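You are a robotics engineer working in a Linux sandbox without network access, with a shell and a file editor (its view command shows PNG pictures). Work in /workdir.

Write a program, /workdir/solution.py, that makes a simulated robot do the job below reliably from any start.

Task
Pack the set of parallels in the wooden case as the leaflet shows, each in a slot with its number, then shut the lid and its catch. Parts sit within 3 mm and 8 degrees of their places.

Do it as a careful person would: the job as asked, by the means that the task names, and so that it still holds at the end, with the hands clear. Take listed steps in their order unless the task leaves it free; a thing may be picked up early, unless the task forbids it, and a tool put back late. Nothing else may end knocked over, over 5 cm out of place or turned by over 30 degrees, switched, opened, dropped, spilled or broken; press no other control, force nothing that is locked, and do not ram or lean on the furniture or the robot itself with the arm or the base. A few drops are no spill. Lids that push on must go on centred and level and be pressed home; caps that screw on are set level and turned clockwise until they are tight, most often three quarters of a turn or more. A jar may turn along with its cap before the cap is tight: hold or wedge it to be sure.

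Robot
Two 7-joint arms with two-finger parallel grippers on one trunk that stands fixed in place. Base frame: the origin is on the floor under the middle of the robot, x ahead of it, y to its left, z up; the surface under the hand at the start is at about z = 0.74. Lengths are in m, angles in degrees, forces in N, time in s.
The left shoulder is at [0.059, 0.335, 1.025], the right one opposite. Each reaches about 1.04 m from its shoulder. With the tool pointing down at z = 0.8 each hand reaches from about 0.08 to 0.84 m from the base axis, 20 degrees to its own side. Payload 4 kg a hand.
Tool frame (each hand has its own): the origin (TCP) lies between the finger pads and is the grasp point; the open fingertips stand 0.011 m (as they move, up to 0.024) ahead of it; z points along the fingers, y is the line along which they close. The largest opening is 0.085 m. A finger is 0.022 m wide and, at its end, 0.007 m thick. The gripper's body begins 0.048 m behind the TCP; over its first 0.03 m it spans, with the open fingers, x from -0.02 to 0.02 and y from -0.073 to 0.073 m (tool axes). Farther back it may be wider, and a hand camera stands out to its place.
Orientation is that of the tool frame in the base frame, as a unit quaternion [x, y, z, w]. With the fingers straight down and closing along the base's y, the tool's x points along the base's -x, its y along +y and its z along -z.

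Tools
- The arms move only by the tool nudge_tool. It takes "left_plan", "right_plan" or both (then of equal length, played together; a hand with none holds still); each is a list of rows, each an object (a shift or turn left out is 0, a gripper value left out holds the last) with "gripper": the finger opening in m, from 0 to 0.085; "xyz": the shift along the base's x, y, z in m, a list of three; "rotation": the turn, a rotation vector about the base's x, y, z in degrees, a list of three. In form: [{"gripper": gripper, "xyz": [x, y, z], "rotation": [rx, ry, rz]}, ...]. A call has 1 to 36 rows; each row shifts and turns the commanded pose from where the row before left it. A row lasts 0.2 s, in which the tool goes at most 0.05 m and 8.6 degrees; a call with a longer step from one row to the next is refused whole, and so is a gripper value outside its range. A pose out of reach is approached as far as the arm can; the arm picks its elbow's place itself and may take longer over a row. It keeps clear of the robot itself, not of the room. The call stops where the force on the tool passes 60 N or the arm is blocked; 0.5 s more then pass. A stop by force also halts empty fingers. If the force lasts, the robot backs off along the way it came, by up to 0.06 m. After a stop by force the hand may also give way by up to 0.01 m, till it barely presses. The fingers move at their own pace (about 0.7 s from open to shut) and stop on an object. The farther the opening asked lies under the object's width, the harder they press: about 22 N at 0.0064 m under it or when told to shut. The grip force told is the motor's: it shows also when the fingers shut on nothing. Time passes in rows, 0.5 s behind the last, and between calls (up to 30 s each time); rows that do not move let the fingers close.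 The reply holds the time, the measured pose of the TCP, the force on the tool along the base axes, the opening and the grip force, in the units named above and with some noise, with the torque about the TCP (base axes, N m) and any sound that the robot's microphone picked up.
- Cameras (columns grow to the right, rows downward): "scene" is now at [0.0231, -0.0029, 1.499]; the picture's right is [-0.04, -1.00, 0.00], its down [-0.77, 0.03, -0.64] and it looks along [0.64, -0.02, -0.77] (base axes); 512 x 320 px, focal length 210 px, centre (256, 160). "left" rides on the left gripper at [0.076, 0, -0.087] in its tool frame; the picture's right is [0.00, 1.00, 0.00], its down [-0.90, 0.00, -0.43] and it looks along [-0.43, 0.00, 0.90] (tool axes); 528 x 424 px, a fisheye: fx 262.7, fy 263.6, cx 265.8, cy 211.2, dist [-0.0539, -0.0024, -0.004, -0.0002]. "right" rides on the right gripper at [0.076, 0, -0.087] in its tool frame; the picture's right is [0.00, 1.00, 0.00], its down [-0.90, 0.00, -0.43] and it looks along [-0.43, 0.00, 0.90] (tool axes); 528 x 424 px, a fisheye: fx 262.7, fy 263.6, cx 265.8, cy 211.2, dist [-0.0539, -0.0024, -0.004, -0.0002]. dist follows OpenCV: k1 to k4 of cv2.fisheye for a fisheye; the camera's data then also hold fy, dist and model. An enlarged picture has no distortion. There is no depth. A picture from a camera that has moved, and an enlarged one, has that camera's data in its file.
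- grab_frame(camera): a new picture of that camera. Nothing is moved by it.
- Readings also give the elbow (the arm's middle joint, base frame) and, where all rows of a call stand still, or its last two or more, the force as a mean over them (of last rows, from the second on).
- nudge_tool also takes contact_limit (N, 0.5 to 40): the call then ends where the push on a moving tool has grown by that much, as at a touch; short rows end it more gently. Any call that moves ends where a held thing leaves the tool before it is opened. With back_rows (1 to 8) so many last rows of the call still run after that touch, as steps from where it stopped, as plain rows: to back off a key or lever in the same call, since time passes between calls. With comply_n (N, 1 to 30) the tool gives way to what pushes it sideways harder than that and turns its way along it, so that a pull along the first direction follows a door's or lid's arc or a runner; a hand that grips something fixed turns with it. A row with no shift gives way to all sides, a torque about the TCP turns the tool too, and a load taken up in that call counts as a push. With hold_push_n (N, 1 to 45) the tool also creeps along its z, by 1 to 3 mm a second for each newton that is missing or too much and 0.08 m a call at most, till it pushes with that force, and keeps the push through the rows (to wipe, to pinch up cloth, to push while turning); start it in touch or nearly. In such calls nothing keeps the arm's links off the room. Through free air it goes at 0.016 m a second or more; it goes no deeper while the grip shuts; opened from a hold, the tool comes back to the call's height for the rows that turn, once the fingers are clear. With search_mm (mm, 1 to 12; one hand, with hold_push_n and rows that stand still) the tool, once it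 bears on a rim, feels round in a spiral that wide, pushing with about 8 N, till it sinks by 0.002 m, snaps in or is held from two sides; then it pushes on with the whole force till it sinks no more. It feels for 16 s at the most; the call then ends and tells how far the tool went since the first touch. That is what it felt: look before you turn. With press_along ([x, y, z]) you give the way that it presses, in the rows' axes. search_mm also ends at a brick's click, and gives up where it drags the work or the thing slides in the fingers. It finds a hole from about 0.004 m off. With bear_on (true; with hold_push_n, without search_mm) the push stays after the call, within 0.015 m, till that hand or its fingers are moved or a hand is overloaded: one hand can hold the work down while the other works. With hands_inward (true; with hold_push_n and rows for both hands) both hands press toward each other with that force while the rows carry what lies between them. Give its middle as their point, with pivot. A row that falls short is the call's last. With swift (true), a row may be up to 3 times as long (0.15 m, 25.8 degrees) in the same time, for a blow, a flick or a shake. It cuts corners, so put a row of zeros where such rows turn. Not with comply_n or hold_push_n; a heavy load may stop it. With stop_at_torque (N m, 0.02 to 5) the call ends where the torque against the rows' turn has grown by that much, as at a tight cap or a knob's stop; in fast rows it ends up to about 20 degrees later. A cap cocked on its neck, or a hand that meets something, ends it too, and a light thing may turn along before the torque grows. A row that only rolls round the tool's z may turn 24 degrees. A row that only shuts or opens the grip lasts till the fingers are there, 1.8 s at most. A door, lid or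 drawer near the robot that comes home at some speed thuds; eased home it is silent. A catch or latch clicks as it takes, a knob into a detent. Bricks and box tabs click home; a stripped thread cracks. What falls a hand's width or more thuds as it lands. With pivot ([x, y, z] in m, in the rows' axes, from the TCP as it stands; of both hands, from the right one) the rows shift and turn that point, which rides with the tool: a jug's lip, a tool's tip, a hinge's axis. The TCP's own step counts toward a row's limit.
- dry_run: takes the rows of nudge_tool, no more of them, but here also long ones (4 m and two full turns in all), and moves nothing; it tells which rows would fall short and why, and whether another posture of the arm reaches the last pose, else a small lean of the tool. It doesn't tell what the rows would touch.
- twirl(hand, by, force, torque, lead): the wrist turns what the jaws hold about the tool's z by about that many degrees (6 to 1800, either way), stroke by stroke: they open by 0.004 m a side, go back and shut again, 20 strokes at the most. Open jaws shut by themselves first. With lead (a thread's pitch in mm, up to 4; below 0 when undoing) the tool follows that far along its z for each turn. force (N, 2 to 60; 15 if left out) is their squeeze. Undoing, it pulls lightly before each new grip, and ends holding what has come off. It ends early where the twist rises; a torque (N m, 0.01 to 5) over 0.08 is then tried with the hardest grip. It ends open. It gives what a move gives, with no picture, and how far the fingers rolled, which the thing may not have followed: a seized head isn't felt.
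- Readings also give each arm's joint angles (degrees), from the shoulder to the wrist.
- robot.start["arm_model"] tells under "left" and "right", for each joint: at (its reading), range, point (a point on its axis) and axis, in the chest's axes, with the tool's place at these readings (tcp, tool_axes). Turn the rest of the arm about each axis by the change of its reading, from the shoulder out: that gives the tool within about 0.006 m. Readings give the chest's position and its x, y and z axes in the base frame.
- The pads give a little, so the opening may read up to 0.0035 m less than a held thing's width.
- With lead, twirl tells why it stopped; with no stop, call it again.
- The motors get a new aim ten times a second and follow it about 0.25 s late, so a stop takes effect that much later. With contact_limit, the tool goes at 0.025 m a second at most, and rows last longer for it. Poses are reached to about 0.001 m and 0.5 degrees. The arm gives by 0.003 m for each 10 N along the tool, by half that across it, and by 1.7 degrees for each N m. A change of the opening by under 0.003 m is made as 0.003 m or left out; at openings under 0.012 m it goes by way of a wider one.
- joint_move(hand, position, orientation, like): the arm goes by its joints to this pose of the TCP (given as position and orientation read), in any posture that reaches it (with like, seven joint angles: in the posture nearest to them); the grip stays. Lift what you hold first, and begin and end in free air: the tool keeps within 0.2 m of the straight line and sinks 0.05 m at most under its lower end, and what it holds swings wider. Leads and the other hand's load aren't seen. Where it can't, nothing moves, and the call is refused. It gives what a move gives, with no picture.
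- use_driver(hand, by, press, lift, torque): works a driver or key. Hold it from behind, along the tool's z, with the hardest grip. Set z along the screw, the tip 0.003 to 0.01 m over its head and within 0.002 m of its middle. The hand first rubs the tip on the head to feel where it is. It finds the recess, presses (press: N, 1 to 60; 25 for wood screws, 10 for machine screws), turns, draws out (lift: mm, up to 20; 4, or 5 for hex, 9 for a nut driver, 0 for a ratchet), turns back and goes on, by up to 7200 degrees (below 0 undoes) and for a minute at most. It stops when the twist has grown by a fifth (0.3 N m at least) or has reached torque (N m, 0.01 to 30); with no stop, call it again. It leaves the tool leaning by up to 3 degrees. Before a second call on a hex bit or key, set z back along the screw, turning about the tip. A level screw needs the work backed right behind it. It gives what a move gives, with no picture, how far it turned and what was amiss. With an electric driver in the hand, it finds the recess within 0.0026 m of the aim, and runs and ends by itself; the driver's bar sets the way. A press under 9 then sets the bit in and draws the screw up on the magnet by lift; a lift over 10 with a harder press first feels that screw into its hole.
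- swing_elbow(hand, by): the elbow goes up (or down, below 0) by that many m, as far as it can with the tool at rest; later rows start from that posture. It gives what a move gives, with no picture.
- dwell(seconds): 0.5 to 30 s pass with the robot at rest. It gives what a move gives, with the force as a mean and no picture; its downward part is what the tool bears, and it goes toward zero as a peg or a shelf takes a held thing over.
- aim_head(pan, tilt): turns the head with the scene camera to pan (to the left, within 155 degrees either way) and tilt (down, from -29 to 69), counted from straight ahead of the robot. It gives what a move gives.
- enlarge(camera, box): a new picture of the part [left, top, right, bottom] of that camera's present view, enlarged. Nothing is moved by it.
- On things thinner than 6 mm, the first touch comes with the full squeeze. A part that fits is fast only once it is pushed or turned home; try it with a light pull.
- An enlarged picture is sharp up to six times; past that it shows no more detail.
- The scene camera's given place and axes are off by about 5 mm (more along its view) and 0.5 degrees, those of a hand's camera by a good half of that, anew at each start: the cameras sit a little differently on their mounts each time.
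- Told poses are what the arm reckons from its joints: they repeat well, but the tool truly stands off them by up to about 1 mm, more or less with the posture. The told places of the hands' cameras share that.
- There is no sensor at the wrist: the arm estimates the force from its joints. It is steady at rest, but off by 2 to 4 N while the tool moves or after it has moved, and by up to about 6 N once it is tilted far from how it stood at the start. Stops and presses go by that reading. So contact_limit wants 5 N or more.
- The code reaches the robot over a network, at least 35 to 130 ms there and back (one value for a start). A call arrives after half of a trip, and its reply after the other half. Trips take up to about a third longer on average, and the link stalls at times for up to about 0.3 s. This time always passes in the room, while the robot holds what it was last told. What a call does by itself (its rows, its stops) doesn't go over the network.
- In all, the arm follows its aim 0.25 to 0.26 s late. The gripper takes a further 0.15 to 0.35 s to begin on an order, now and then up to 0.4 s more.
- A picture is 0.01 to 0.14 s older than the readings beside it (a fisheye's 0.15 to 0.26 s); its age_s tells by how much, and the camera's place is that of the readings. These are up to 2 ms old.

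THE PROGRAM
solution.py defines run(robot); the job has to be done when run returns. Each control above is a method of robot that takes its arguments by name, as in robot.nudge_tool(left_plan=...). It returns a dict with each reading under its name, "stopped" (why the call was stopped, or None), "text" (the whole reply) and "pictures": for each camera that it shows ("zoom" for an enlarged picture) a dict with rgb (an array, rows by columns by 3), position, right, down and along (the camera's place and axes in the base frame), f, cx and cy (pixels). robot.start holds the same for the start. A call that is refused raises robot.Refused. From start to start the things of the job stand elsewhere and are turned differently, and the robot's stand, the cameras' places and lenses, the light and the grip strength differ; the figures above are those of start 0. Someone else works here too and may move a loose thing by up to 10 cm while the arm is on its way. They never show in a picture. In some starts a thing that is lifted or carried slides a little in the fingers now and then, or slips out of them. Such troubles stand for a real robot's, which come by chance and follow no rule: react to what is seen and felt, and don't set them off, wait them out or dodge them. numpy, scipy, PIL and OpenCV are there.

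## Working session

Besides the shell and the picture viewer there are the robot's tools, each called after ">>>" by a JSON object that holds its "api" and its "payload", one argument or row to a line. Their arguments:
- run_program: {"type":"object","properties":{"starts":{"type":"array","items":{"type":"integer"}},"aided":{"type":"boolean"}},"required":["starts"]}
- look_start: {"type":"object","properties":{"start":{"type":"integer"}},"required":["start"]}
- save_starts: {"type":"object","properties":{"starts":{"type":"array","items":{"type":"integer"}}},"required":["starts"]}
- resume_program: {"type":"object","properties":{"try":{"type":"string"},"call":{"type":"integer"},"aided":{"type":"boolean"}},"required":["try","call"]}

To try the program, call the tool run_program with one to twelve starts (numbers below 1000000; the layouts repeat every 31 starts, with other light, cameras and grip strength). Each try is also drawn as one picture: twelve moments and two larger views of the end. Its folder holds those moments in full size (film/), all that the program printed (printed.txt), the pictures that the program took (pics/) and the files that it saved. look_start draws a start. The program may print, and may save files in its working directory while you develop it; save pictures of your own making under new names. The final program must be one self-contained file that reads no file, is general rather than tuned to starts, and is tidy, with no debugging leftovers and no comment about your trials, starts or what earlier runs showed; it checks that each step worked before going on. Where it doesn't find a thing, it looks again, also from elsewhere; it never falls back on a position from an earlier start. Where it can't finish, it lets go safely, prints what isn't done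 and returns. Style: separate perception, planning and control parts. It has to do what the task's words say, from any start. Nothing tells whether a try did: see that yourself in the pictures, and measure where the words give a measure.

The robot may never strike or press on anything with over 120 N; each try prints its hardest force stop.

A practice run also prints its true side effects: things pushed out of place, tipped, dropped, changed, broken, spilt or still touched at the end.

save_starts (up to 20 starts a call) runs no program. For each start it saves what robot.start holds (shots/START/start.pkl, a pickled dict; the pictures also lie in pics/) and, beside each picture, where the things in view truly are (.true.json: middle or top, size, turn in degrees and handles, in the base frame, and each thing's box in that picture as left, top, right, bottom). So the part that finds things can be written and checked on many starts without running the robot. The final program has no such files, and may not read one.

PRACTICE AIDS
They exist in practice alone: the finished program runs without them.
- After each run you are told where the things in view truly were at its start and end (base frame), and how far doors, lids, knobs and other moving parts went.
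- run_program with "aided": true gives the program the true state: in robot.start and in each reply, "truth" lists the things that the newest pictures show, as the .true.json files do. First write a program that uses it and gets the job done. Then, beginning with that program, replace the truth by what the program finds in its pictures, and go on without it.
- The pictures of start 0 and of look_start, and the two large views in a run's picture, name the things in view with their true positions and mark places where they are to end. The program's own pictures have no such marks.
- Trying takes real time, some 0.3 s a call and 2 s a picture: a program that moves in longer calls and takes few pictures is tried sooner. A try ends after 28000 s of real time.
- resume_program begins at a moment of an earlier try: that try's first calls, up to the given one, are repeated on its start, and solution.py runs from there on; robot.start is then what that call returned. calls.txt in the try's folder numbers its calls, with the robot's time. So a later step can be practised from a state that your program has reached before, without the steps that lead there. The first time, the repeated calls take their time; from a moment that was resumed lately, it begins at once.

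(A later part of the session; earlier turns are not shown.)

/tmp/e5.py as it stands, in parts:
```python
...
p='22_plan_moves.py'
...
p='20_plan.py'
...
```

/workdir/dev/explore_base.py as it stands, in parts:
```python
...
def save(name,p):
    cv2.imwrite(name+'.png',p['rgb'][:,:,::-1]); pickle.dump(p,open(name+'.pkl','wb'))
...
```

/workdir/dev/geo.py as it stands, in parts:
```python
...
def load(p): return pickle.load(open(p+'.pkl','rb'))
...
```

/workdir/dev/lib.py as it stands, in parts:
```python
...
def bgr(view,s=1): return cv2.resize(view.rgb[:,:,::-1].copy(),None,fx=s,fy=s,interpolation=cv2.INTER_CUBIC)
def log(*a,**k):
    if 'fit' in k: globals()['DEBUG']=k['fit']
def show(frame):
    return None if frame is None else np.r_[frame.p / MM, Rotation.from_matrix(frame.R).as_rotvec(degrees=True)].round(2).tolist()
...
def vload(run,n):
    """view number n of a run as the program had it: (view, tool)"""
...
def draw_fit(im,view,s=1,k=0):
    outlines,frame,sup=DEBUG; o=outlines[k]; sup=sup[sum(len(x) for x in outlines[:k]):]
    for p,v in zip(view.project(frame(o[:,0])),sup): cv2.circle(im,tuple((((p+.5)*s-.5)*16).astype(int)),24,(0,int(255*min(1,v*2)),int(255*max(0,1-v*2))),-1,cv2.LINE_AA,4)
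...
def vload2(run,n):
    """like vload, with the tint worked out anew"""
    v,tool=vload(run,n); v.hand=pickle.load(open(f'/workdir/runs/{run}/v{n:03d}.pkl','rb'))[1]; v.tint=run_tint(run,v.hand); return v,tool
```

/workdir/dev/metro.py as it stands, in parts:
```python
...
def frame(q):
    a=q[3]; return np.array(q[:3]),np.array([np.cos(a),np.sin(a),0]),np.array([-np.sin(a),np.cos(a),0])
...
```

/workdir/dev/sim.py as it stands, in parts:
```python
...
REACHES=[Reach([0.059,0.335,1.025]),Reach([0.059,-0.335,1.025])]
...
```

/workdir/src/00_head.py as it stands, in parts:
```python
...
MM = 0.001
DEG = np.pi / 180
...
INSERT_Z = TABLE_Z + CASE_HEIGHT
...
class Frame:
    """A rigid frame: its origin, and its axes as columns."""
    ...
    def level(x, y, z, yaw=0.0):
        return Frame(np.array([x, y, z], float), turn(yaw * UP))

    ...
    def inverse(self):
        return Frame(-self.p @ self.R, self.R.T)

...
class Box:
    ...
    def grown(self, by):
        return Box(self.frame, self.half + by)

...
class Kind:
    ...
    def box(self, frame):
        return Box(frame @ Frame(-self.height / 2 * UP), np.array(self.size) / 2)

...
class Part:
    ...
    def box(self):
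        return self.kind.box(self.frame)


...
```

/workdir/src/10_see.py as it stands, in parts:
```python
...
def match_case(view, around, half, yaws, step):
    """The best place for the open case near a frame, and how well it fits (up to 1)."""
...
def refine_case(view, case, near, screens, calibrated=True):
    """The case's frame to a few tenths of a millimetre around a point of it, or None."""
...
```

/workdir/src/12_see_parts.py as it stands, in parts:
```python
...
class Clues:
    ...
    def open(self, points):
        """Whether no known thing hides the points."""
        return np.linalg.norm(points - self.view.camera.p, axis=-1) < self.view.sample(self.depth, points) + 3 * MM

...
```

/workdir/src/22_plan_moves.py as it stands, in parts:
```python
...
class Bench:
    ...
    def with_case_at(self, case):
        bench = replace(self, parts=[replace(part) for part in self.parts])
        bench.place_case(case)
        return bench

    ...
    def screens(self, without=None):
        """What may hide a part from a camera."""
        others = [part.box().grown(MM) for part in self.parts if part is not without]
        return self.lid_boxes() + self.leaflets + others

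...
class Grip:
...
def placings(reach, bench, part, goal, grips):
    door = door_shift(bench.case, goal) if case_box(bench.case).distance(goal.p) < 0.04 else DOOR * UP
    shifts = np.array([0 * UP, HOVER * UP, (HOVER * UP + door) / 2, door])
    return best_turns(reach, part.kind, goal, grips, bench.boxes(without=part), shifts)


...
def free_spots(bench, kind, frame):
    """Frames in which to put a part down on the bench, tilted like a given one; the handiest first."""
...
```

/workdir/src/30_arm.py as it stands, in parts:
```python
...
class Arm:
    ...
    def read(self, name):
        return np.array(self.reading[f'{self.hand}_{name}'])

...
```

```bash
cd /workdir; cat src/50_pack.py src/60_close.py; cat dev/log.py
```

```text
class Packer(Scout):
    """Brings the parts into the case."""

    def grasp(self, arm, move, in_air=False):
        """Looks at a part closely, and takes it between the fingers; the way to draw it out."""
        bench, grip, kind = self.bench, move.grip, move.part.kind
        out = ways_out([move.start @ grip.tool], [LIFT])[0, 0]
        arm.travel(arm.reach.pose(move.start.shifted(out) @ grip.tool), self.boxes_for(arm), grip.opening, rest=2)
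        view = arm.zoom(kind.box(move.start).grown(9 * MM).points())
        if in_air:
            giver = self.other(arm)
            screens, freedom = finger_boxes(giver.tool, giver.opening), leeway(1.5, 1.5, 1.5, 1.5, 1.5, 1.5)
        else:
            bench.take(move.part)
            screens, freedom = bench.screens(), leeway(2, 1.5, 0.3, 0, 0.1, 1)
        frame, clear = fit_part([view], kind, move.start, freedom, screens)
        log('TAKE', kind.name, arm.hand, show(move.start.inverse() @ frame), round(clear, 2), 'cost', round(move.cost, 2), 'grip', show(grip.tool)[:3])
        if clear < 0.3:
            raise Lost(kind, move.start.p, 'is not where it was')
        if not in_air:
            frame.p[2] = move.start.p[2]
        tool = frame @ grip.tool
        reached = arm.steer([tool.shifted(2 * out / 3), tool], contact_limit=12, rest=1)
        held = grip.tool.inverse()
        held = held.shifted(((arm.tool.inverse() @ frame).p - held.p) * [1, 0, 1])
        if not (reached and arm.pinch(grip.width)):
            arm.release(grip.opening)
            arm.shift(out)
            raise Lost(kind, frame.p, 'did not come between the fingers')
        arm.load = Part(kind, held)
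        return out

    def carry(self, arm, tool, rest=2):
        """Takes the tool with its load to a frame, low over the bench and away from its edges."""
        bench = self.bench
        hazard = partial(bench.hazard, scatter=30 * MM) if arm.load.kind.is_round else bench.hazard
        arm.travel(arm.reach.pose(tool), bench.boxes(), rest=rest, hazard=hazard, gates=bench.gates())

    def hand_over(self, giver, move):
        """Holds a part out, and lets the other arm take it; returns that arm."""
        taker, onward = self.other(giver), move.onward
        self.carry(giver, move.goal @ move.grip.tool)
        start = giver.tool @ giver.load.frame @ move.goal.inverse() @ onward.start
        try:
            self.grasp(taker, replace(onward, start=start), in_air=True)
        except Lost as trouble:
            giver.follow([giver.aim])
            raise Trouble(trouble)
        giver.release(move.grip.opening)
        giver.shift(-40 * MM * giver.tool.R[:, 2])
        return self.use(taker)

    def measure_case(self, arm, points, screens=()):
        """Looks at the case around some points; the view, and whether the case was there."""
        bench, middle = self.bench, points.mean(axis=0)
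        ahead = (2 * middle + arm.tool(CAMERA_PLACE)) / 3
        marks = ARROWS[np.argsort(np.linalg.norm((bench.case(ARROWS) - ahead)[:, :2], axis=1))[:9]]
        view = arm.zoom(np.vstack([points, bench.case(marks + 8 * MM * unit(marks - marks.mean(axis=0)))]))
        case = refine_case(view, bench.case, middle, bench.screens() + list(screens))
        log('  case', show(case and bench.case.inverse() @ case))
        if case is not None:
            bench.place_case(case)
        return view, case is not None

    def watch(self, arm):
        """Measures the held part and the case under it; the part's frame in the tool's."""
        kind, frame = arm.load.kind, arm.tool @ arm.load.frame
        box = kind.box(frame).grown(2 * MM)
        view, found = self.measure_case(arm, box.grown(4 * MM).points(), [box])
        return arm.tool.inverse() @ fit_held(view, kind, frame), found

    def insert(self, arm, held, goal):
        """Lowers the held part into its seat, and tells whether it went all the way."""
        over, *rest = plan_insertion(arm.reach, arm.load.kind, goal, held)
        for tools, limit in (([over], 12), ([over], 12), (rest, 20)):
            free = arm.steer(tools, 0.02, rest=1, contact_limit=limit)
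            log('  stage', free, show(held.inverse() @ tools[-1].inverse() @ arm.tool @ held), arm.read('wrist_force'))
            if not free:
                arm.shift(HOVER * UP)
                raise Trouble(f'the {arm.load.kind.name} met something over its place')
        arm.shift(-13 * MM * UP, 0.02, rest=1, contact_limit=15)
        log('  seat', show(goal.inverse() @ arm.tool @ held), arm.read('wrist_force'))
        return goal.local(arm.tool(held.p))[2] < 2.6 * MM

    def hold_at_door(self, arm, seat):
        """Brings the held part near a seat and measures both; the seat's frame in the case's."""
        bench, kind, grip = self.bench, arm.load.kind, Grip(arm.load.frame.inverse(), arm.opening)
        for _ in range(3):
            cost, goal = placings(arm.reach, bench, arm.load, bench.case @ kind.seat(seat), [grip])[0]
            if np.isinf(cost):
                raise Trouble(f'the place of the {kind.name} is out of reach')
            place = bench.case.inverse() @ goal
            self.carry(arm, goal.shifted(door_shift(bench.case, goal)) @ grip.tool)
            held, found = self.watch(arm)
            if found:
                return place, held
            self.find_case_again(self.other(arm))
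            self.use(arm)
        raise Trouble(f'the place of the {kind.name} could not be seen')

    def deliver(self, arm, seat):
        """Puts the held part into one of its seats, and looks whether it sits there.

        A block that has one end on the rim stands safely there, and is later taken anew.
        """
        bench, kind, grip = self.bench, arm.load.kind, Grip(arm.load.frame.inverse(), arm.opening)
        place, held = self.hold_at_door(arm, seat)
        for _ in range(3):
            arm.steer([(bench.case @ place).shifted(HOVER * UP) @ held.inverse()], rest=2, contact_limit=12)
            held, _ = self.watch(arm)
            if self.insert(arm, held, bench.case @ place) or not kind.is_round:
                break
            arm.shift(10 * MM * UP)
        else:
            raise Trouble(f'the {kind.name} does not go into its place')
        lean = RELEASE_LEAN * (kind in PARALLELS.values()) * bench.case.R[:, 0]
        arm.steer([arm.tool.turned(lean, (bench.case @ place)(-kind.height * UP)).shifted(1.5 * MM * UP)])
        arm.release(grip.opening)
        arm.shift(28 * MM * UP)
        bench.parts.append(Part(kind, bench.case @ kind.seat(seat), seat))
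        self.inspect(arm, bench.parts[-1])

    def inspect(self, arm, part):
        """Makes sure, by a look from the side, that a packed part sits in its seat."""
        bench, kind, frame = self.bench, part.kind, None
        for sides in (90, -90), (45, -45, 135, -135):
            points = part.box().grown(6 * MM).points()
            eyes = eyes_around(part.frame.p, 0.15, [heading(part.frame.yaw + a * DEG) for a in sides])
            for pose in vantages(arm.reach, arm.aim, points, eyes, arm.balls(), bench.boxes(), bench.lid_boxes()):
                arm.travel(pose, bench.boxes(), rest=2)
                view, found = self.measure_case(arm, points)
                frame = find_at_seat(view, kind, part.frame, bench.screens(without=part)) if found else None
                if frame is part.frame:
                    return
                if not found:
                    self.find_case_again(arm)
                break
        bench.take(part)
        if frame is None:
            raise Lost(kind, part.frame.p, 'is not in its place')
        bench.parts.append(Part(kind, frame, astray=True))
        raise Trouble(f'the {kind.name} does not sit right in its place')

    def set_down(self, arm, goals):
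        """Puts the held part on the bench, at the first of some frames that the arm reaches."""
        bench, kind, grip = self.bench, arm.load.kind, Grip(arm.load.frame.inverse(), arm.opening)
        for goal in goals:
            cost, goal = placings(arm.reach, bench, arm.load, goal, [grip])[0]
            if np.isfinite(cost):
                self.carry(self.use(arm), goal.shifted(LIFT * UP) @ grip.tool, rest=0)
                arm.steer([goal.shifted(-MM * UP) @ grip.tool], rest=1, contact_limit=8)
                arm.release(grip.opening)
                arm.shift(LIFT * UP)
                if goal.R[2, 2] < 0.999:
                    raise Lost(kind, goal.p, 'was laid down')
                return bench.note(kind, goal)
        raise Trouble(f'there is no place to put the {kind.name} down')

    def empty_hands(self):
        """Stands what a hand holds on the bench, or else lays it there."""
        for arm in self.arms:
            if arm.load is not None:
                kind, held = arm.load.kind, arm.load.frame
                hanging = Frame(arm.tool.p, FINGERS_DOWN @ held.R)
                laid = [spot.shifted(5 * MM * UP) for frame in (on_its_side(kind, hanging), hanging)
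                        for spot in free_spots(self.bench, kind, frame)]
                self.set_down(arm, free_spots(self.bench, kind, Frame(arm.tool.p)) + laid)

    def shove(self, arm, nudge):
        """Shifts a part that no hand can take; it has to be looked for afterwards."""
        arm.travel(arm.reach.pose(nudge.tool.shifted(LIFT * UP)), self.bench.boxes(), 0.0, rest=1)
        self.bench.take(nudge.part)
        if nudge.on_top:
            arm.steer([nudge.tool.shifted(-3 * MM * UP)], contact_limit=5)
            arm.shift(nudge.shift, 0.03, hold_push_n=8, press_along=(-UP).tolist())
            arm.aim = arm.measured_pose()
        elif arm.steer([nudge.tool], rest=1, contact_limit=6):
            arm.shift(nudge.shift, 0.03, contact_limit=8)
        gone = arm.tool.p - nudge.tool.p
        log('PUSH', 'drag' if nudge.on_top else 'behind', (nudge.shift / MM).round(), 'tool z', nudge.tool.R[:, 2].round(2), 'went', (gone / MM).round(), arm.read('wrist_force'))
        arm.shift(LIFT * UP)
        raise Lost(nudge.part.kind, nudge.part.box().frame.p + 0.8 * gone, 'had to be pushed')

    def move_one(self, kind):
        """Takes a loose part of a kind to its seat, or else to a better place on the bench."""
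        bench, moves = self.bench, plan_next(self.reaches, self.bench, kind)
        if not moves:
            part = bench.loose(kind)[-1]
            bench.take(part)
            raise Lost(kind, part.box().frame.p, 'is out of reach')
        busy = min(self.arms, key=lambda arm: np.linalg.norm(arm.aim[:2] - bench.case.p[:2]))
        move = max(moves, key=lambda move: move.reach is busy.reach)
        arm = self.arm_of(move.reach)
        if isinstance(move, Nudge):
            return self.shove(arm, move)
        arm.way_out = self.grasp(arm, move)
        if move.onward is not None:
            self.deliver(self.hand_over(arm, move), move.onward.seat)
        elif move.seat is not None:
            self.deliver(arm, move.seat)
        else:
            self.set_down(arm, [move.goal])

    def pack(self, kind):
        """Fills the seats of a kind, mending what goes wrong unless the same goes wrong too often."""
        bench, lost, troubles = self.bench, None, []
        for _ in range(30):
            if not bench.free_seats(kind):
                return
            if lost is None and max(map(troubles.count, troubles), default=0) >= 3:
                break
            try:
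                self.empty_hands()
                last, lost = lost, None
                if last is not None:
                    self.search(last.kind, last.point)
                elif bench.loose(kind):
                    self.move_one(kind)
                else:
                    self.search(kind)
            except Trouble as trouble:
                print(f'Trouble: {trouble}.')
                log('TROUBLE', trouble)
                troubles.append(str(trouble))
                lost = trouble if isinstance(trouble, Lost) else None
        raise Trouble(f'the {kind.name} could not be packed')


class Job(Packer):
    """The whole job, with the work on the case itself."""

    def draw_case_near(self):
        """Slides the case toward the robot, by the seated oilstone, if it is hard to reach."""
        bench = self.bench
        legs = plan_case_shifts(self.reaches, bench)
        move = plan_drag(self.reaches, bench, sum(legs)) if legs else None
        log('DRAG', legs, move and move.cost)
        if move is None:
            return
        arm = self.arm_of(move.reach)
        self.grasp(arm, move)
        start, arm.load = arm.tool.p, None
        for leg in legs:
            arm.shift(leg, 0.025, rest=1, contact_limit=30)
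            log('  leg', arm.read('wrist_force'), arm.read('grip_width'))
        bench.parts.append(move.part)
        bench.place_case(bench.case.shifted((arm.tool.p - start) * [1, 1, 0]))
        arm.release(move.grip.opening)
        arm.shift(LIFT * UP)
        self.inspect(arm, move.part)

    def lower_lid(self):
        """Pinches the hasp by its edges, and eases the lid down by it."""
        bench, plan = self.bench, plan_lid(self.reaches, self.bench)
        if plan is None:
            raise Trouble('the lid is out of reach')
        arm, tools = self.arm_of(plan[0]), plan[1]
        back = -35 * MM * tools[0].R[:, 2]
        arm.travel(arm.reach.pose(tools[0].shifted(back)), bench.boxes(), HASP_GAP, rest=1)
        if not (arm.steer(tools[:1], rest=1, contact_limit=10) and arm.pinch(HASP_WIDTH)):
            arm.release(HASP_GAP)
            arm.shift(back)
            raise Trouble('the hasp did not come between the fingers')
        arm.sweep(tools[1:], contact_limit=20)
        log('  lid', show(tools[-1].inverse() @ arm.tool), arm.read('wrist_force'), arm.read('grip_width'))
        arm.release(HASP_GAP)
        arm.shift(bench.case.R @ np.array([0, -12, 80]) * MM)

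    def shut_lid(self):
        bench = self.bench
        for _ in range(3):
            with attempt():
                self.lower_lid()
            if self.see_lid_shut():
                return
            self.find_case_again(self.nearest_arm(bench.case.p))
        raise Trouble('the lid could not be shut')

    def see_lid_shut(self):
        """Looks whether the lid lies on the case, and measures the case by it."""
        bench, top = self.bench, self.bench.case.shifted(LID_DEPTH * UP)
        bench.lid = LID_OPEN
        arm = min(self.arms, key=lambda arm: np.linalg.norm(arm.aim[:2] - top.p[:2]))
        for view in self.close_views(arm, top(1.1 * rectangle(*CASE_HALF)), eyes_over(top.p, 0.28)):
            case = refine_shut_case(view, bench.case)
            if case is not None:
                bench.lid = 0.0
                bench.place_case(case)
                return True
        return False

    def shut_catch(self):
        """Folds the hasp down with the fingertips, and presses it home till it clicks."""
        for _ in range(3):
            plan = plan_catch(self.reaches, self.bench)
            if plan is None:
                raise Trouble('the catch is out of reach')
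            arm, tools = self.arm_of(plan[0]), plan[1]
            arm.travel(arm.reach.pose(tools[0].shifted(20 * MM * UP)), self.bench.boxes(), 0.0, rest=1)
            clicks = arm.clicks
            arm.sweep(tools, contact_limit=15)
            log('  catch', show(tools[-1].inverse() @ arm.tool), arm.read('wrist_force'), arm.clicks - clicks)
            arm.shift(-20 * MM * self.bench.case.R[:, 1])
            arm.shift(80 * MM * UP)
            if arm.clicks > clicks:
                return
            self.see_lid_shut()
        raise Trouble('the catch did not click')

    def pack_tools(self):
        """Packs the oilstone and the oil bottle, and brings the case within reach."""
        if go_straight(self.reaches, self.bench, BOTTLE):
            with attempt():
                self.pack(BOTTLE)
        for _ in range(3):
            with attempt():
                self.pack(STONE)
                self.draw_case_near()
                return self.pack(BOTTLE)

    def pack_parallels(self):
        """Packs them from the tallest on; a part that can't be had waits till the others are gone."""
        for kind in [*PARALLELS.values(), *ALL_KINDS, *ALL_KINDS]:
            with attempt():
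                self.pack(kind)
        left = [kind.name for kind in ALL_KINDS if self.bench.free_seats(kind)]
        if left:
            raise Trouble(f'there is an empty place for: {", ".join(left)}')

    def stand_clear(self):
        self.empty_hands()
        for arm in self.arms:
            self.rest(arm)


def run(robot):
    job = Job(robot)
    log(job=job)
    steps = [('finding the case and the parts', job.survey),
             ('packing the oilstone and the oil bottle', job.pack_tools),
             ('packing the parts', job.pack_parallels),
             ('shutting the lid', job.shut_lid),
             ('shutting the catch', job.shut_catch)]
    try:
        while steps:
            steps[0][1]()
            steps.pop(0)
    except (Trouble, robot.Refused) as trouble:
        print(f'Stopped: {trouble}. Not done: {"; ".join(name for name, _ in steps)}.')
        log('STOPPED', trouble)
    try:
        if job.bench is not None:
            job.stand_clear()
    except (Trouble, robot.Refused) as trouble:
        print(f'The hands are not at rest: {trouble}.')

import pickle, time
np.set_printoptions(precision=4, suppress=True, linewidth=200, legacy='1.25')
LOG = {'file': open('log.txt', 'w', buffering=1), 'n': -2, 'time': 0.0}


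def show(frame):
    if frame is None: return None
    return np.r_[frame.p / MM, Rotation.from_matrix(frame.R).as_rotvec(degrees=True)].round(1).tolist()


def log(*words, picture=None, arm=None, reply=None, plan=None, job=None, **_):
    if job is not None: LOG['job'] = job
    if plan is not None and LOG.get('plans'): words = ('plan', plan)
    if reply is not None:
        LOG['time'] = reply['time_s']
        heard = [l for l in reply['text'].split('\n') if 'heard' in l]
        stop = reply['stopped'] and 'changed by as much' not in reply['stopped']
        if stop or heard or 'out of reach' in reply['text']:
            words = ('!!', arm.hand, reply['stopped'], heard, 'out of reach' in reply['text'] and 'OUT OF REACH', arm.read('joint angles'))
    if picture is not None:
        LOG['n'] += 1
        meta = {k: v for k, v in picture.items() if k != 'rgb'}
        job = LOG.get('job'); b = job and job.bench
        state = b and dict(case=(b.case.p, b.case.R), top=(b.top.frame.p, b.top.half), racks=[(r.p, r.R) for r in b.racks], lid=b.lid, leaflets=[(l.frame.p, l.frame.R, l.half) for l in b.leaflets],
                           parts=[(p.kind.name, p.frame.p, p.frame.R, p.seat) for p in b.parts])
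        load = arm.load and (arm.load.kind.name, arm.load.frame.p, arm.load.frame.R)
        if LOG['n'] > 0:
            pickle.dump((meta, arm.hand, (arm.tool.p, arm.tool.R), (arm.mount.p, arm.mount.R), arm.tint, arm.opening, state, load), open(f'v{LOG["n"]:03d}.pkl', 'wb'))
    if words:
        print(f'{LOG["time"]:6.1f} v{LOG["n"]:03d}', *words, file=LOG['file'])
```

```bash
cd /workdir; cat dev/lib.py; echo ------; cat /tmp/t45.py; echo ------; cat /tmp/t42.py; echo -----; cat dev/sim.py; echo; tail -3 runs/027_start62/log.txt; grep -c . runs/027_start62/log.txt; for s in 59 67 69 78 80 83 84 85 88 89; do grep " catch" runs/027_start$s/log.txt; done
```

```text
import sys,json,glob,pickle,cv2,numpy as np
np.set_printoptions(precision=4,suppress=True,linewidth=200)
for f in sorted(glob.glob('/workdir/src/*.py')): exec(compile(open(f).read(),f,'exec'))
def pic(path):
    path=path[:-4] if path.endswith('.png') else path
    d=json.load(open(path+'.json')); d={k:(np.array(v) if isinstance(v,list) else v) for k,v in d.items()}
    d['rgb']=cv2.imread(path+'.png')[:,:,::-1].copy(); return d
def draw_box(im,view,box,col=(0,0,255),s=1):
    c=np.array(list(itertools.product(*[(-h,h) for h in box.half])))
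    for i in range(8):
        for j in range(i):
            if (c[i]!=c[j]).sum()==1:
                u=(view.project(box.frame(np.linspace(c[i],c[j],12)))+0.5)*s-0.5
                cv2.polylines(im,[(u*16).astype(np.int32)],False,col,1,cv2.LINE_AA,4)
def bgr(view,s=1): return cv2.resize(view.rgb[:,:,::-1].copy(),None,fx=s,fy=s,interpolation=cv2.INTER_CUBIC)
def log(*a,**k):
    if 'fit' in k: globals()['DEBUG']=k['fit']
def show(frame):
    return None if frame is None else np.r_[frame.p / MM, Rotation.from_matrix(frame.R).as_rotvec(degrees=True)].round(2).tolist()
def pngs(run): return [f for f in sorted(glob.glob(f'/workdir/runs/{run}/pics/*.png'),key=lambda f:int(f.split('/')[-1].split('_')[0])) if not f.split('/')[-1].startswith('000')]
def vload(run,n):
    """view number n of a run as the program had it: (view, tool)"""
    meta,hand,tool,mount,tint,*more=pickle.load(open(f'/workdir/runs/{run}/v{n:03d}.pkl','rb')); tool=Frame(*tool)
    axes=np.array([meta['right'],meta['down'],meta['along']]).T@CAMERA_AXES.T
    p={**meta,'rgb':cv2.imread(pngs(run)[n-1])[:,:,::-1].copy(),'position':tool.p+axes@CAMERA_PLACE}
    v=View(p,Frame(*mount),tint,finger_boxes(tool,more[0] if more else 0.085)); v.bench=v.load=None
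    if more and more[1]:
        d=more[1]; racks=[Frame(*r) for r in d['racks']]
        v.bench=Bench(Box(Frame(d['top'][0]),d['top'][1]),racks,[Box(Frame(p,R),h) for p,R,h in d.get('leaflets',[])],Frame(*d['case']),[Part(KINDS[k],Frame(p,R),s) for k,p,R,s in d['parts']],d['lid'])
    if more and more[2]: v.load=Part(KINDS[more[2][0]],Frame(*more[2][1:]))
    return v,tool
KINDS={k.name:k for k in (STONE,BOTTLE,*PARALLELS.values())}
def draw_fit(im,view,s=1,k=0):
    outlines,frame,sup=DEBUG; o=outlines[k]; sup=sup[sum(len(x) for x in outlines[:k]):]
    for p,v in zip(view.project(frame(o[:,0])),sup): cv2.circle(im,tuple((((p+.5)*s-.5)*16).astype(int)),24,(0,int(255*min(1,v*2)),int(255*max(0,1-v*2))),-1,cv2.LINE_AA,4)
def run_tint(run,hand):
    v=View(pic(f'/workdir/runs/{run}/pics/000_{hand}')); v.fingers=finger_boxes(v.told@Frame(CAMERA_PLACE,CAMERA_AXES).inverse(),0.085)
    return bench_tint(v)
def vload2(run,n):
    """like vload, with the tint worked out anew"""
    v,tool=vload(run,n); v.hand=pickle.load(open(f'/workdir/runs/{run}/v{n:03d}.pkl','rb'))[1]; v.tint=run_tint(run,v.hand); return v,tool
------
exec(open('/workdir/dev/sim.py').read())
v,tool=vload('027_start89',73); b=v.bench
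box=v.load.kind.box(tool@v.load.frame).grown(2*MM)
c=refine_case(v,b.case,box.frame.p,b.screens()+[box]); print(c, len(DEBUG[2]), np.mean(DEBUG[2]>0.3), show(b.case.inverse()@DEBUG[1]))
im=bgr(v,1.4); draw_fit(im,v,1.4)
v2,_=vload('027_start89',74); im2=bgr(v2,1.4); im2=cv2.copyMakeBorder(im2,0,im.shape[0]-im2.shape[0],0,0,0)
cv2.imwrite('/workdir/pics/a.png',np.hstack([im,im2]))
bench=Frame.level(0.65,0,INSERT_Z); s,rough=match_case(v2,bench,0.47,np.arange(0,360,3)*DEG,3*MM); print(s,show(b.case.inverse()@rough))
s,c=match_case(v2,rough,0.2,[side+k*DEG for side in (0,np.pi) for k in range(-3,4)],1.5*MM); print(s,show(b.case.inverse()@c))
v,tool=vload('027_start82',131); b=v.bench; load=v.load; print(show(load.frame),load.kind.name)
spots=free_spots(b,load.kind,Frame(tool.p)); print(len(spots))
grip=Grip(load.frame.inverse(),0.004)
for r in REACHES: print([round(float(placings(r,b,load,g,[grip])[0][0]),1) for g in spots[:30]], sum(np.isfinite(placings(r,b,load,g,[grip])[0][0]) for g in spots))
print([g.p[:2].round(2).tolist() for g in spots[:30]], pickle.load(open('/workdir/runs/027_start82/v131.pkl','rb'))[1])
------
exec(open('/workdir/dev/sim.py').read())
v,tool=vload('027_start82',21); b=v.bench; part=b.loose(STONE)[0]
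print(show(b.case.inverse()@part.frame))
m=plan_next(REACHES,b,STONE)[0]; print(m.cost,m.seat,show(m.goal),show(m.start@m.grip.tool), show(tool))
pts=part.box().points(0.005)
for h in (0,5,10,20,27): print(h,gaps(pts+h*MM*UP,lid_boxes(b.case,b.lid)).min())
b.take(part); held=Part(STONE,m.grip.tool.inverse()); p=held.box().points(15*MM)
balls=np.vstack([hand_balls(0.016),np.c_[p,np.zeros(len(p))]]); r=m.reach
start=r.pose((m.start@m.grip.tool).shifted(ways_out([m.start@m.grip.tool],[LIFT])[0,0])); goal=r.pose(m.goal.shifted(LIFT*UP)@m.grip.tool)
route=find_route(r,start,goal,balls,b.boxes(),b.hazard,b.gates())
print(start); 
for a,c in zip([start]+route,route): print(c,(r.clearance(between(a,c),balls,b.boxes())/MM).round())
-----
# offline planning on the known layouts
exec(open('/workdir/dev/lib.py').read())
sys.path.insert(0,'/workdir/dev'); from layouts import layout
import time
REACHES=[Reach([0.059,0.335,1.025]),Reach([0.059,-0.335,1.025])]
def bench_of(s):
    cx,cy,yaw,x0,yl,_=layout(s)
    case=Frame.level(cx,cy,INSERT_Z,yaw*DEG)@Frame(np.array([0,0.003,0]))
    top=Box.spanning(Frame(np.zeros(3)),[x0-0.09,yl-0.70,0],[x0+0.51,yl+0.26,2])
    racks=[Frame.level(x0+0.112,y,TABLE_Z+0.015) for y in (yl,yl-0.54)]
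    b=Bench(top,racks,[leaflet_box([x0+0.295,yl-0.085],[0,yl+0.26])],case)
    for y,order in ((yl,(26,18,38,22,34,46,30,42)),(yl-0.54,(22,30,18,42,26,38,46,34))):
        for k,size in enumerate(order): b.parts.append(Part(PARALLELS[size],Frame.level(x0+0.032*k,y,RACK_FLOOR_Z+size*MM,np.pi/2)))
    return b

24889.8 v3173 TROUBLE the 18 mm parallel was not found
24889.8 v3173 TROUBLE the 18 mm parallel could not be packed
24889.8 v3173 STOPPED there is an empty place for: oilstone, 46 mm parallel, 42 mm parallel, 38 mm parallel, 34 mm parallel, 30 mm parallel, 26 mm parallel, 22 mm parallel, 18 mm parallel
5796
 846.9 v090   catch [4.8, -0.1, -0.7, 0.3, 0.3, 0.2] [-4.8 -8.5  2.6] 1
 857.2 v090   catch [5.2, 0.1, -0.5, 0.3, 0.7, 0.1] [-0.8  5.8  3.1] 1
 795.9 v090   catch [-4.8, -0.6, -1.0, 0.1, -0.3, -0.1] [-2.7 -7.4  3.8] 1
 818.1 v095   catch [-4.8, -0.1, -0.9, 0.0, -0.9, -0.2] [-5.6 -7.6  2.5] 1
 838.7 v090   catch [-5.3, -0.0, -0.5, 0.1, -0.4, -0.0] [1.  4.8 0.9] 1
 841.2 v091   catch [5.5, 0.5, -1.0, -0.1, 0.3, 0.1] [-0.9  7.5  0.5] 1
 935.6 v111   catch [4.8, -0.6, -0.2, 0.2, 0.9, 0.0] [8.3 2.5 0.4] 1
 829.8 v095   catch [5.1, 1.1, -0.6, 0.1, 0.6, 0.3] [ 2.2 -5.9  0. ] 1
 788.9 v090   catch [4.7, 0.3, -0.5, -0.2, 0.5, 0.0] [ 8.8  1.6 -1.1] 1
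 854.4 v091   catch [-5.0, 1.0, -0.4, -0.1, -0.1, -0.3] [1.1 7.1 0.8] 1
```

```bash
cd /workdir; export OMP_NUM_THREADS=1; grep -n "v07[0-6] " runs/027_start89/log.txt; cat > /tmp/t45.py <<'E'
exec(open('/workdir/dev/sim.py').read())
v,tool=vload2('027_start89',73); b=v.bench
part=b.parts[-1]; print(part.kind.name)
c=refine_case(v,b.case,part.box().frame.p,b.screens()); print(c, len(DEBUG[2]), np.mean(DEBUG[2]>0.3), show(b.case.inverse()@DEBUG[1]))
im=bgr(v,1.2); draw_fit(im,v,1.2)
v2,_=vload2('027_start89',74); im2=bgr(v2,1.4); im2=cv2.copyMakeBorder(im2,0,max(0,im.shape[0]-im2.shape[0]),0,0,0); im=cv2.copyMakeBorder(im,0,max(0,im2.shape[0]-im.shape[0]),0,0,0)
cv2.imwrite('/workdir/pics/a.png',np.hstack([im,im2]))
bench=Frame.level(0.65,0,INSERT_Z); s,rough=match_case(v2,bench,0.47,np.arange(0,360,3)*DEG,3*MM); print(s,show(b.case.inverse()@rough))
s,c=match_case(v2,rough,0.2,[side+k*DEG for side in (0,np.pi) for k in range(-3,4)],1.5*MM); print(s,show(b.case.inverse()@c))
v,tool=vload('027_start82',131); b=v.bench; load=v.load; print(show(load.frame),load.kind.name)
spots=free_spots(b,load.kind,Frame(tool.p)); print(len(spots))
grip=Grip(load.frame.inverse(),0.004)
for r in REACHES: print([round(float(placings(r,b,load,g,[grip])[0][0]),1) for g in spots[:30]], sum(np.isfinite(placings(r,b,load,g,[grip])[0][0]) for g in spots))
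print([g.p[:2].round(2).tolist() for g in spots[:30]], pickle.load(open('/workdir/runs/027_start82/v131.pkl','rb'))[1])
E
python3 /tmp/t45.py; tail -12 runs/027_start82/log.txt
```

```text
172: 627.0 v070 TAKE 26 mm parallel right [0.4, 0.2, -0.1, 0.0, -0.0, -0.2] 0.74 cost 1.87 grip [-4.2, 0.0, 9.0]
173: 630.9 v070   pinch 0.004 [ 0.8 -1.6 -0.6]
174: 644.0 v071   case [0.7, -1.3, -0.1, 0.0, 0.0, -0.1]
175: 644.0 v071   held [(0.68, [-0.1, -0.1, -0.2, -0.0, -0.0, 0.1]), (0.63, [-0.4, -0.2, -0.8, -0.0, 0.0, 0.1]), (0.53, [-0.5, -0.1, -1.5, -0.0, 1.0, 0.0])]
176: 647.0 v072   case [-0.3, 0.2, -0.1, 0.0, 0.0, -0.1]
177: 647.0 v072   held [(0.71, [-0.2, -0.2, -0.0, -0.0, -0.0, 0.0]), (0.65, [-0.5, -0.2, -0.8, -0.0, 0.1, 0.0]), (0.56, [-0.3, -0.2, -1.2, -0.0, 1.2, 0.0])]
178: 648.7 v072   stage True [0.2, -0.0, 0.1, 0.2, 0.0, 0.2] [ 0.5 -0.9 -1.3]
179: 649.9 v072   stage True [0.1, 0.1, 0.0, 0.2, 0.0, 0.2] [ 0.3 -0.8 -1.2]
180: 652.5 v072   stage True [-0.1, 0.3, 0.4, -0.2, -0.4, -0.2] [-0.8 -1.5 -2.8]
181: 654.3 v072   seat [0.8, 0.3, -0.1, -0.2, -0.4, -0.2] [-3.  -4.6  9. ]
182: 660.3 v073   case None
183: 663.6 v074 CASE AGAIN None
184: 667.1 v074 !! right None [] OUT OF REACH [ 41.6  59.8  55.    2.4 -52.8  98.5 -39.4]
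185: 667.1 v074 TROUBLE the right arm was stopped on its way
186: 675.3 v075 TAKE 22 mm parallel left [0.1, -0.1, -0.0, 0.0, -0.0, 0.0] 0.63 cost 1.55 grip [0.0, 0.0, 11.4]
187: 678.8 v075   pinch 0.004 [1.6 1.2 2.5]
188: 684.7 v076   case [-0.0, 0.5, 0.0, 0.0, 0.0, 0.2]
189: 684.7 v076   held [(0.56, [0.0, -0.2, -0.6, 0.0, -0.1, 0.2]), (0.52, [-0.1, -0.2, -0.9, 0.0, -0.0, 0.1]), (0.42, [-0.0, -0.2, -0.6, 0.0, -0.3, 0.1])]
26 mm parallel
None 75 0.7066666666666667 [74.16, -33.17, -0.02, 0.0, 0.0, 0.01]
0.37392664 [-0.69, 13.5, 0.06, 0.0, 0.0, -1.06]
0.35916734 [-0.8, 13.19, 0.06, 0.0, 0.0, -0.06]
[-15.7, 0.0, 11.02, 180.0, 0.0, 0.0] 22 mm parallel
42
[inf, inf, inf, inf, inf, inf, inf, inf, inf, inf, inf, inf, inf, inf, inf, inf, inf, inf, 0.1, 0.1, inf, inf, inf, inf, inf, inf, inf, inf, inf, inf] 4
[inf, inf, inf, inf, inf, inf, inf, inf, inf, inf, inf, inf, inf, inf, inf, inf, inf, inf, inf, inf, inf, inf, inf, inf, inf, inf, inf, inf, inf, inf] 0
[[0.54, -0.2], [0.54, -0.2], [0.54, -0.16], [0.54, -0.16], [0.58, -0.2], [0.58, -0.2], [0.58, -0.16], [0.58, -0.16], [0.5, -0.12], [0.5, -0.12], [0.62, -0.2], [0.62, -0.2], [0.5, -0.16], [0.5, -0.16], [0.62, -0.16], [0.62, -0.16], [0.66, -0.2], [0.66, -0.2], [0.7, 0.16], [0.7, 0.16], [0.66, -0.16], [0.66, -0.16], [0.7, -0.2], [0.7, -0.2], [0.7, -0.16], [0.7, -0.16], [0.74, -0.2], [0.74, -0.2], [0.78, -0.2], [0.78, -0.2]] right
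1471.1 v134 TROUBLE there is no place to put the 22 mm parallel down
1471.1 v134 TROUBLE there is no place to put the 22 mm parallel down
1471.1 v134 TROUBLE the 26 mm parallel could not be packed
1471.1 v134 TROUBLE there is no place to put the 22 mm parallel down
1471.1 v134 TROUBLE there is no place to put the 22 mm parallel down
1471.1 v134 TROUBLE there is no place to put the 22 mm parallel down
1471.1 v134 TROUBLE the 22 mm parallel could not be packed
1471.1 v134 TROUBLE there is no place to put the 22 mm parallel down
1471.1 v134 TROUBLE there is no place to put the 22 mm parallel down
1471.1 v134 TROUBLE there is no place to put the 22 mm parallel down
1471.1 v134 TROUBLE the 18 mm parallel could not be packed
1471.1 v134 STOPPED there is an empty place for: oilstone, 46 mm parallel, 42 mm parallel, 38 mm parallel, 34 mm parallel, 30 mm parallel, 26 mm parallel, 22 mm parallel, 18 mm parallel
```

View /workdir/pics/a.png

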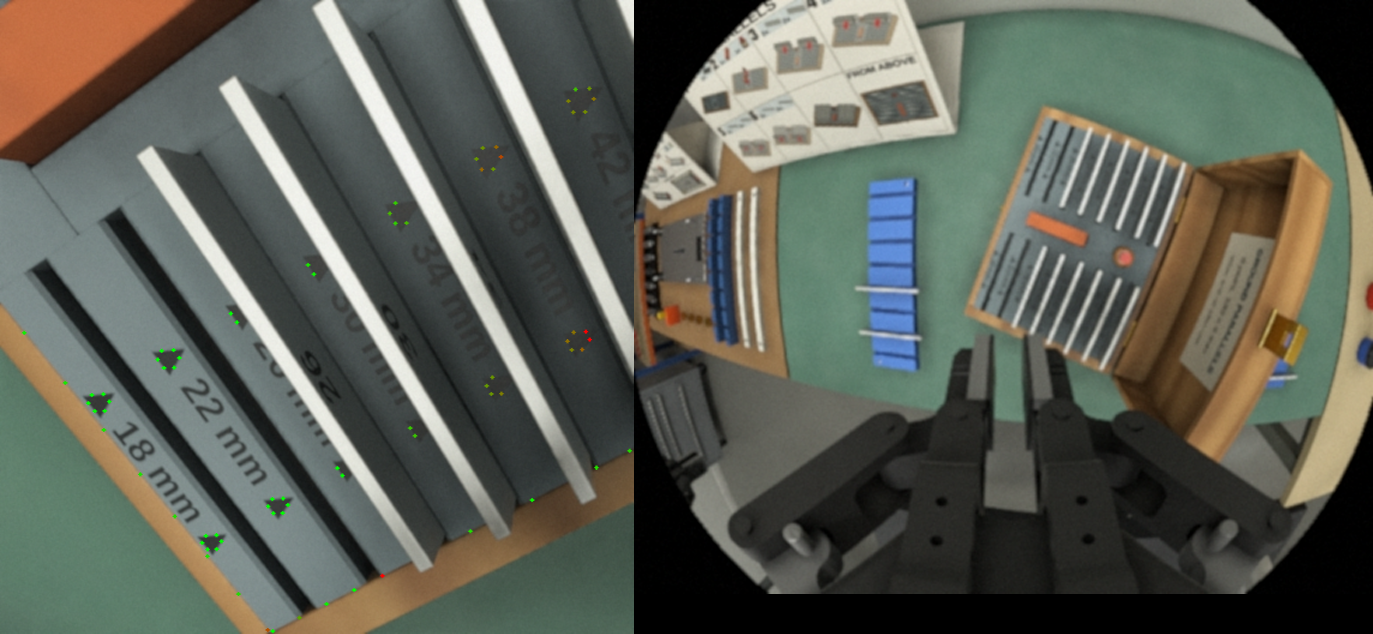

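```bash
cd /workdir; grep -l "CASE AGAIN" runs/*/log.txt | tr '\n' ' '; echo; grep -h "CASE AGAIN" runs/0{1[5-9],2[0-6]}_*/log.txt | head -20
```

```text
runs/014_start21/log.txt runs/016_start25/log.txt runs/019_start0/log.txt runs/021_start7/log.txt runs/026_start87/log.txt runs/027_start82/log.txt runs/027_start89/log.txt 
 204.5 v028 CASE AGAIN [-2.0, -2.8, 0.1, 0.0, 0.0, 3.3]
 600.4 v092 CASE AGAIN [-0.9, 0.5, 0.1, 0.0, 0.0, 0.3]
 606.4 v094 CASE AGAIN [0.1, 0.0, 0.0, 0.0, 0.0, 0.0]
 892.2 v140 CASE AGAIN [-0.9, 0.5, 0.1, 0.0, 0.0, 0.3]
 898.1 v142 CASE AGAIN [0.1, 0.2, 0.0, 0.0, 0.0, 0.0]
 640.6 v083 CASE AGAIN [-0.4, 1.2, -0.1, 0.0, 0.0, -0.4]
 734.5 v095 CASE AGAIN [-0.4, 0.7, 0.0, 0.0, 0.0, -0.1]
1045.9 v130 CASE AGAIN [-0.2, 1.1, 0.1, 0.0, 0.0, -0.3]
1051.8 v132 CASE AGAIN [-0.2, 0.1, 0.0, 0.0, 0.0, 0.0]
 222.9 v028 CASE AGAIN [-2.5, -3.8, -0.0, 0.0, 0.0, 4.4]
```

```bash
cd /workdir; export OMP_NUM_THREADS=1; cat > /tmp/t46.py <<'E'
exec(open('/workdir/dev/sim.py').read())
import re
rng=np.random.default_rng(int(sys.argv[1]))
out=[]
for run in sys.argv[2:]:
    ns=[int(m.group(1)) for l in open(f'/workdir/runs/{run}/log.txt') for m in [re.match(r'.* v(\d+)   case ',l)] if m]
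    for n in ns[::2]:
        v,tool=vload(run,n); b=v.bench
        if v.load is not None:
            box=v.load.kind.box(tool@v.load.frame).grown(2*MM); near=box.frame.p; scr=b.screens()+[box]
        else: near=b.parts[-1].box().frame.p; scr=b.screens()
        refine_case(v,b.case,near,scr); s=DEBUG[2]
        row=[len(s),*[np.mean(s>t) for t in (0.3,0.2,0.15)],s.mean()]
        a=rng.uniform(0,2*np.pi); d=rng.uniform(9,60)*MM
        wrong=b.case@Frame.level(d*np.cos(a),d*np.sin(a),0,rng.normal(0,2)*DEG)
        b2=b.with_case_at(wrong); DEBUG=(None,None,np.zeros(1))
        refine_case(v,wrong,near,b2.screens()+scr[len(b.screens()):]); s=DEBUG[2]
        row+=[len(s),*[np.mean(s>t) for t in (0.3,0.2,0.15)],s.mean(),d*np.cos(a)/MM,d*np.sin(a)/MM]
        out.append(row)
np.save(f'/tmp/fit{sys.argv[1]}.npy',out)
E
(python3 /tmp/t46.py 1 027_start{59,67,69,78,80} 026_start87 & python3 /tmp/t46.py 2 027_start{83,84,85,88,89} 026_start79 ; wait) 2>&1 | tail; python3 - <<'E'
import numpy as np
np.set_printoptions(precision=2,suppress=True,linewidth=200)
a=np.vstack([np.load(f'/tmp/fit{k}.npy') for k in (1,2)]); print(len(a))
print('true lowest'); print(a[np.argsort(a[:,1])[:12],:5])
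print('wrong highest'); print(a[np.argsort(-a[:,8])[:14],5:])
E
```

```text
331
true lowest
[[248.     0.32   0.36   0.4    0.23]
 [ 81.     0.83   0.98   0.98   0.52]
 [ 67.     0.85   0.94   0.96   0.57]
 [ 62.     0.85   1.     1.     0.5 ]
 [ 76.     0.87   0.93   0.97   0.53]
 [ 84.     0.89   0.96   0.99   0.63]
 [ 96.     0.91   0.98   0.98   0.6 ]
 [123.     0.91   0.93   0.93   0.62]
 [ 79.     0.91   0.99   1.     0.56]
 [ 83.     0.93   0.99   1.     0.63]
 [129.     0.93   0.93   0.94   0.63]
 [102.     0.93   0.97   0.99   0.63]]
wrong highest
[[ 45.     0.98   0.98   0.98   0.71   3.62 -45.03]
 [ 20.     0.85   0.95   0.95   0.44  17.45  -2.86]
 [ 73.     0.93   0.93   0.93   0.67   3.17  17.21]
 [ 84.     0.9    0.93   0.93   0.56  -0.6   17.35]
 [ 44.     0.84   0.89   0.91   0.54 -39.05  -4.08]
 [ 52.     0.9    0.9    0.9    0.58   2.97 -29.62]
 [ 74.     0.84   0.86   0.88   0.46   1.02  12.84]
 [ 89.     0.84   0.87   0.88   0.49   5.81  19.47]
 [ 88.     0.77   0.83   0.88   0.47  -6.59  -6.94]
 [ 40.     0.85   0.88   0.88   0.48  48.12   1.79]
 [ 38.     0.76   0.87   0.87   0.42  18.91  -2.45]
 [ 96.     0.78   0.84   0.86   0.51  -5.01 -13.57]
 [117.     0.82   0.86   0.86   0.55  -2.89  16.95]
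 [ 64.     0.86   0.86   0.86   0.58   6.8   22.47]]
```

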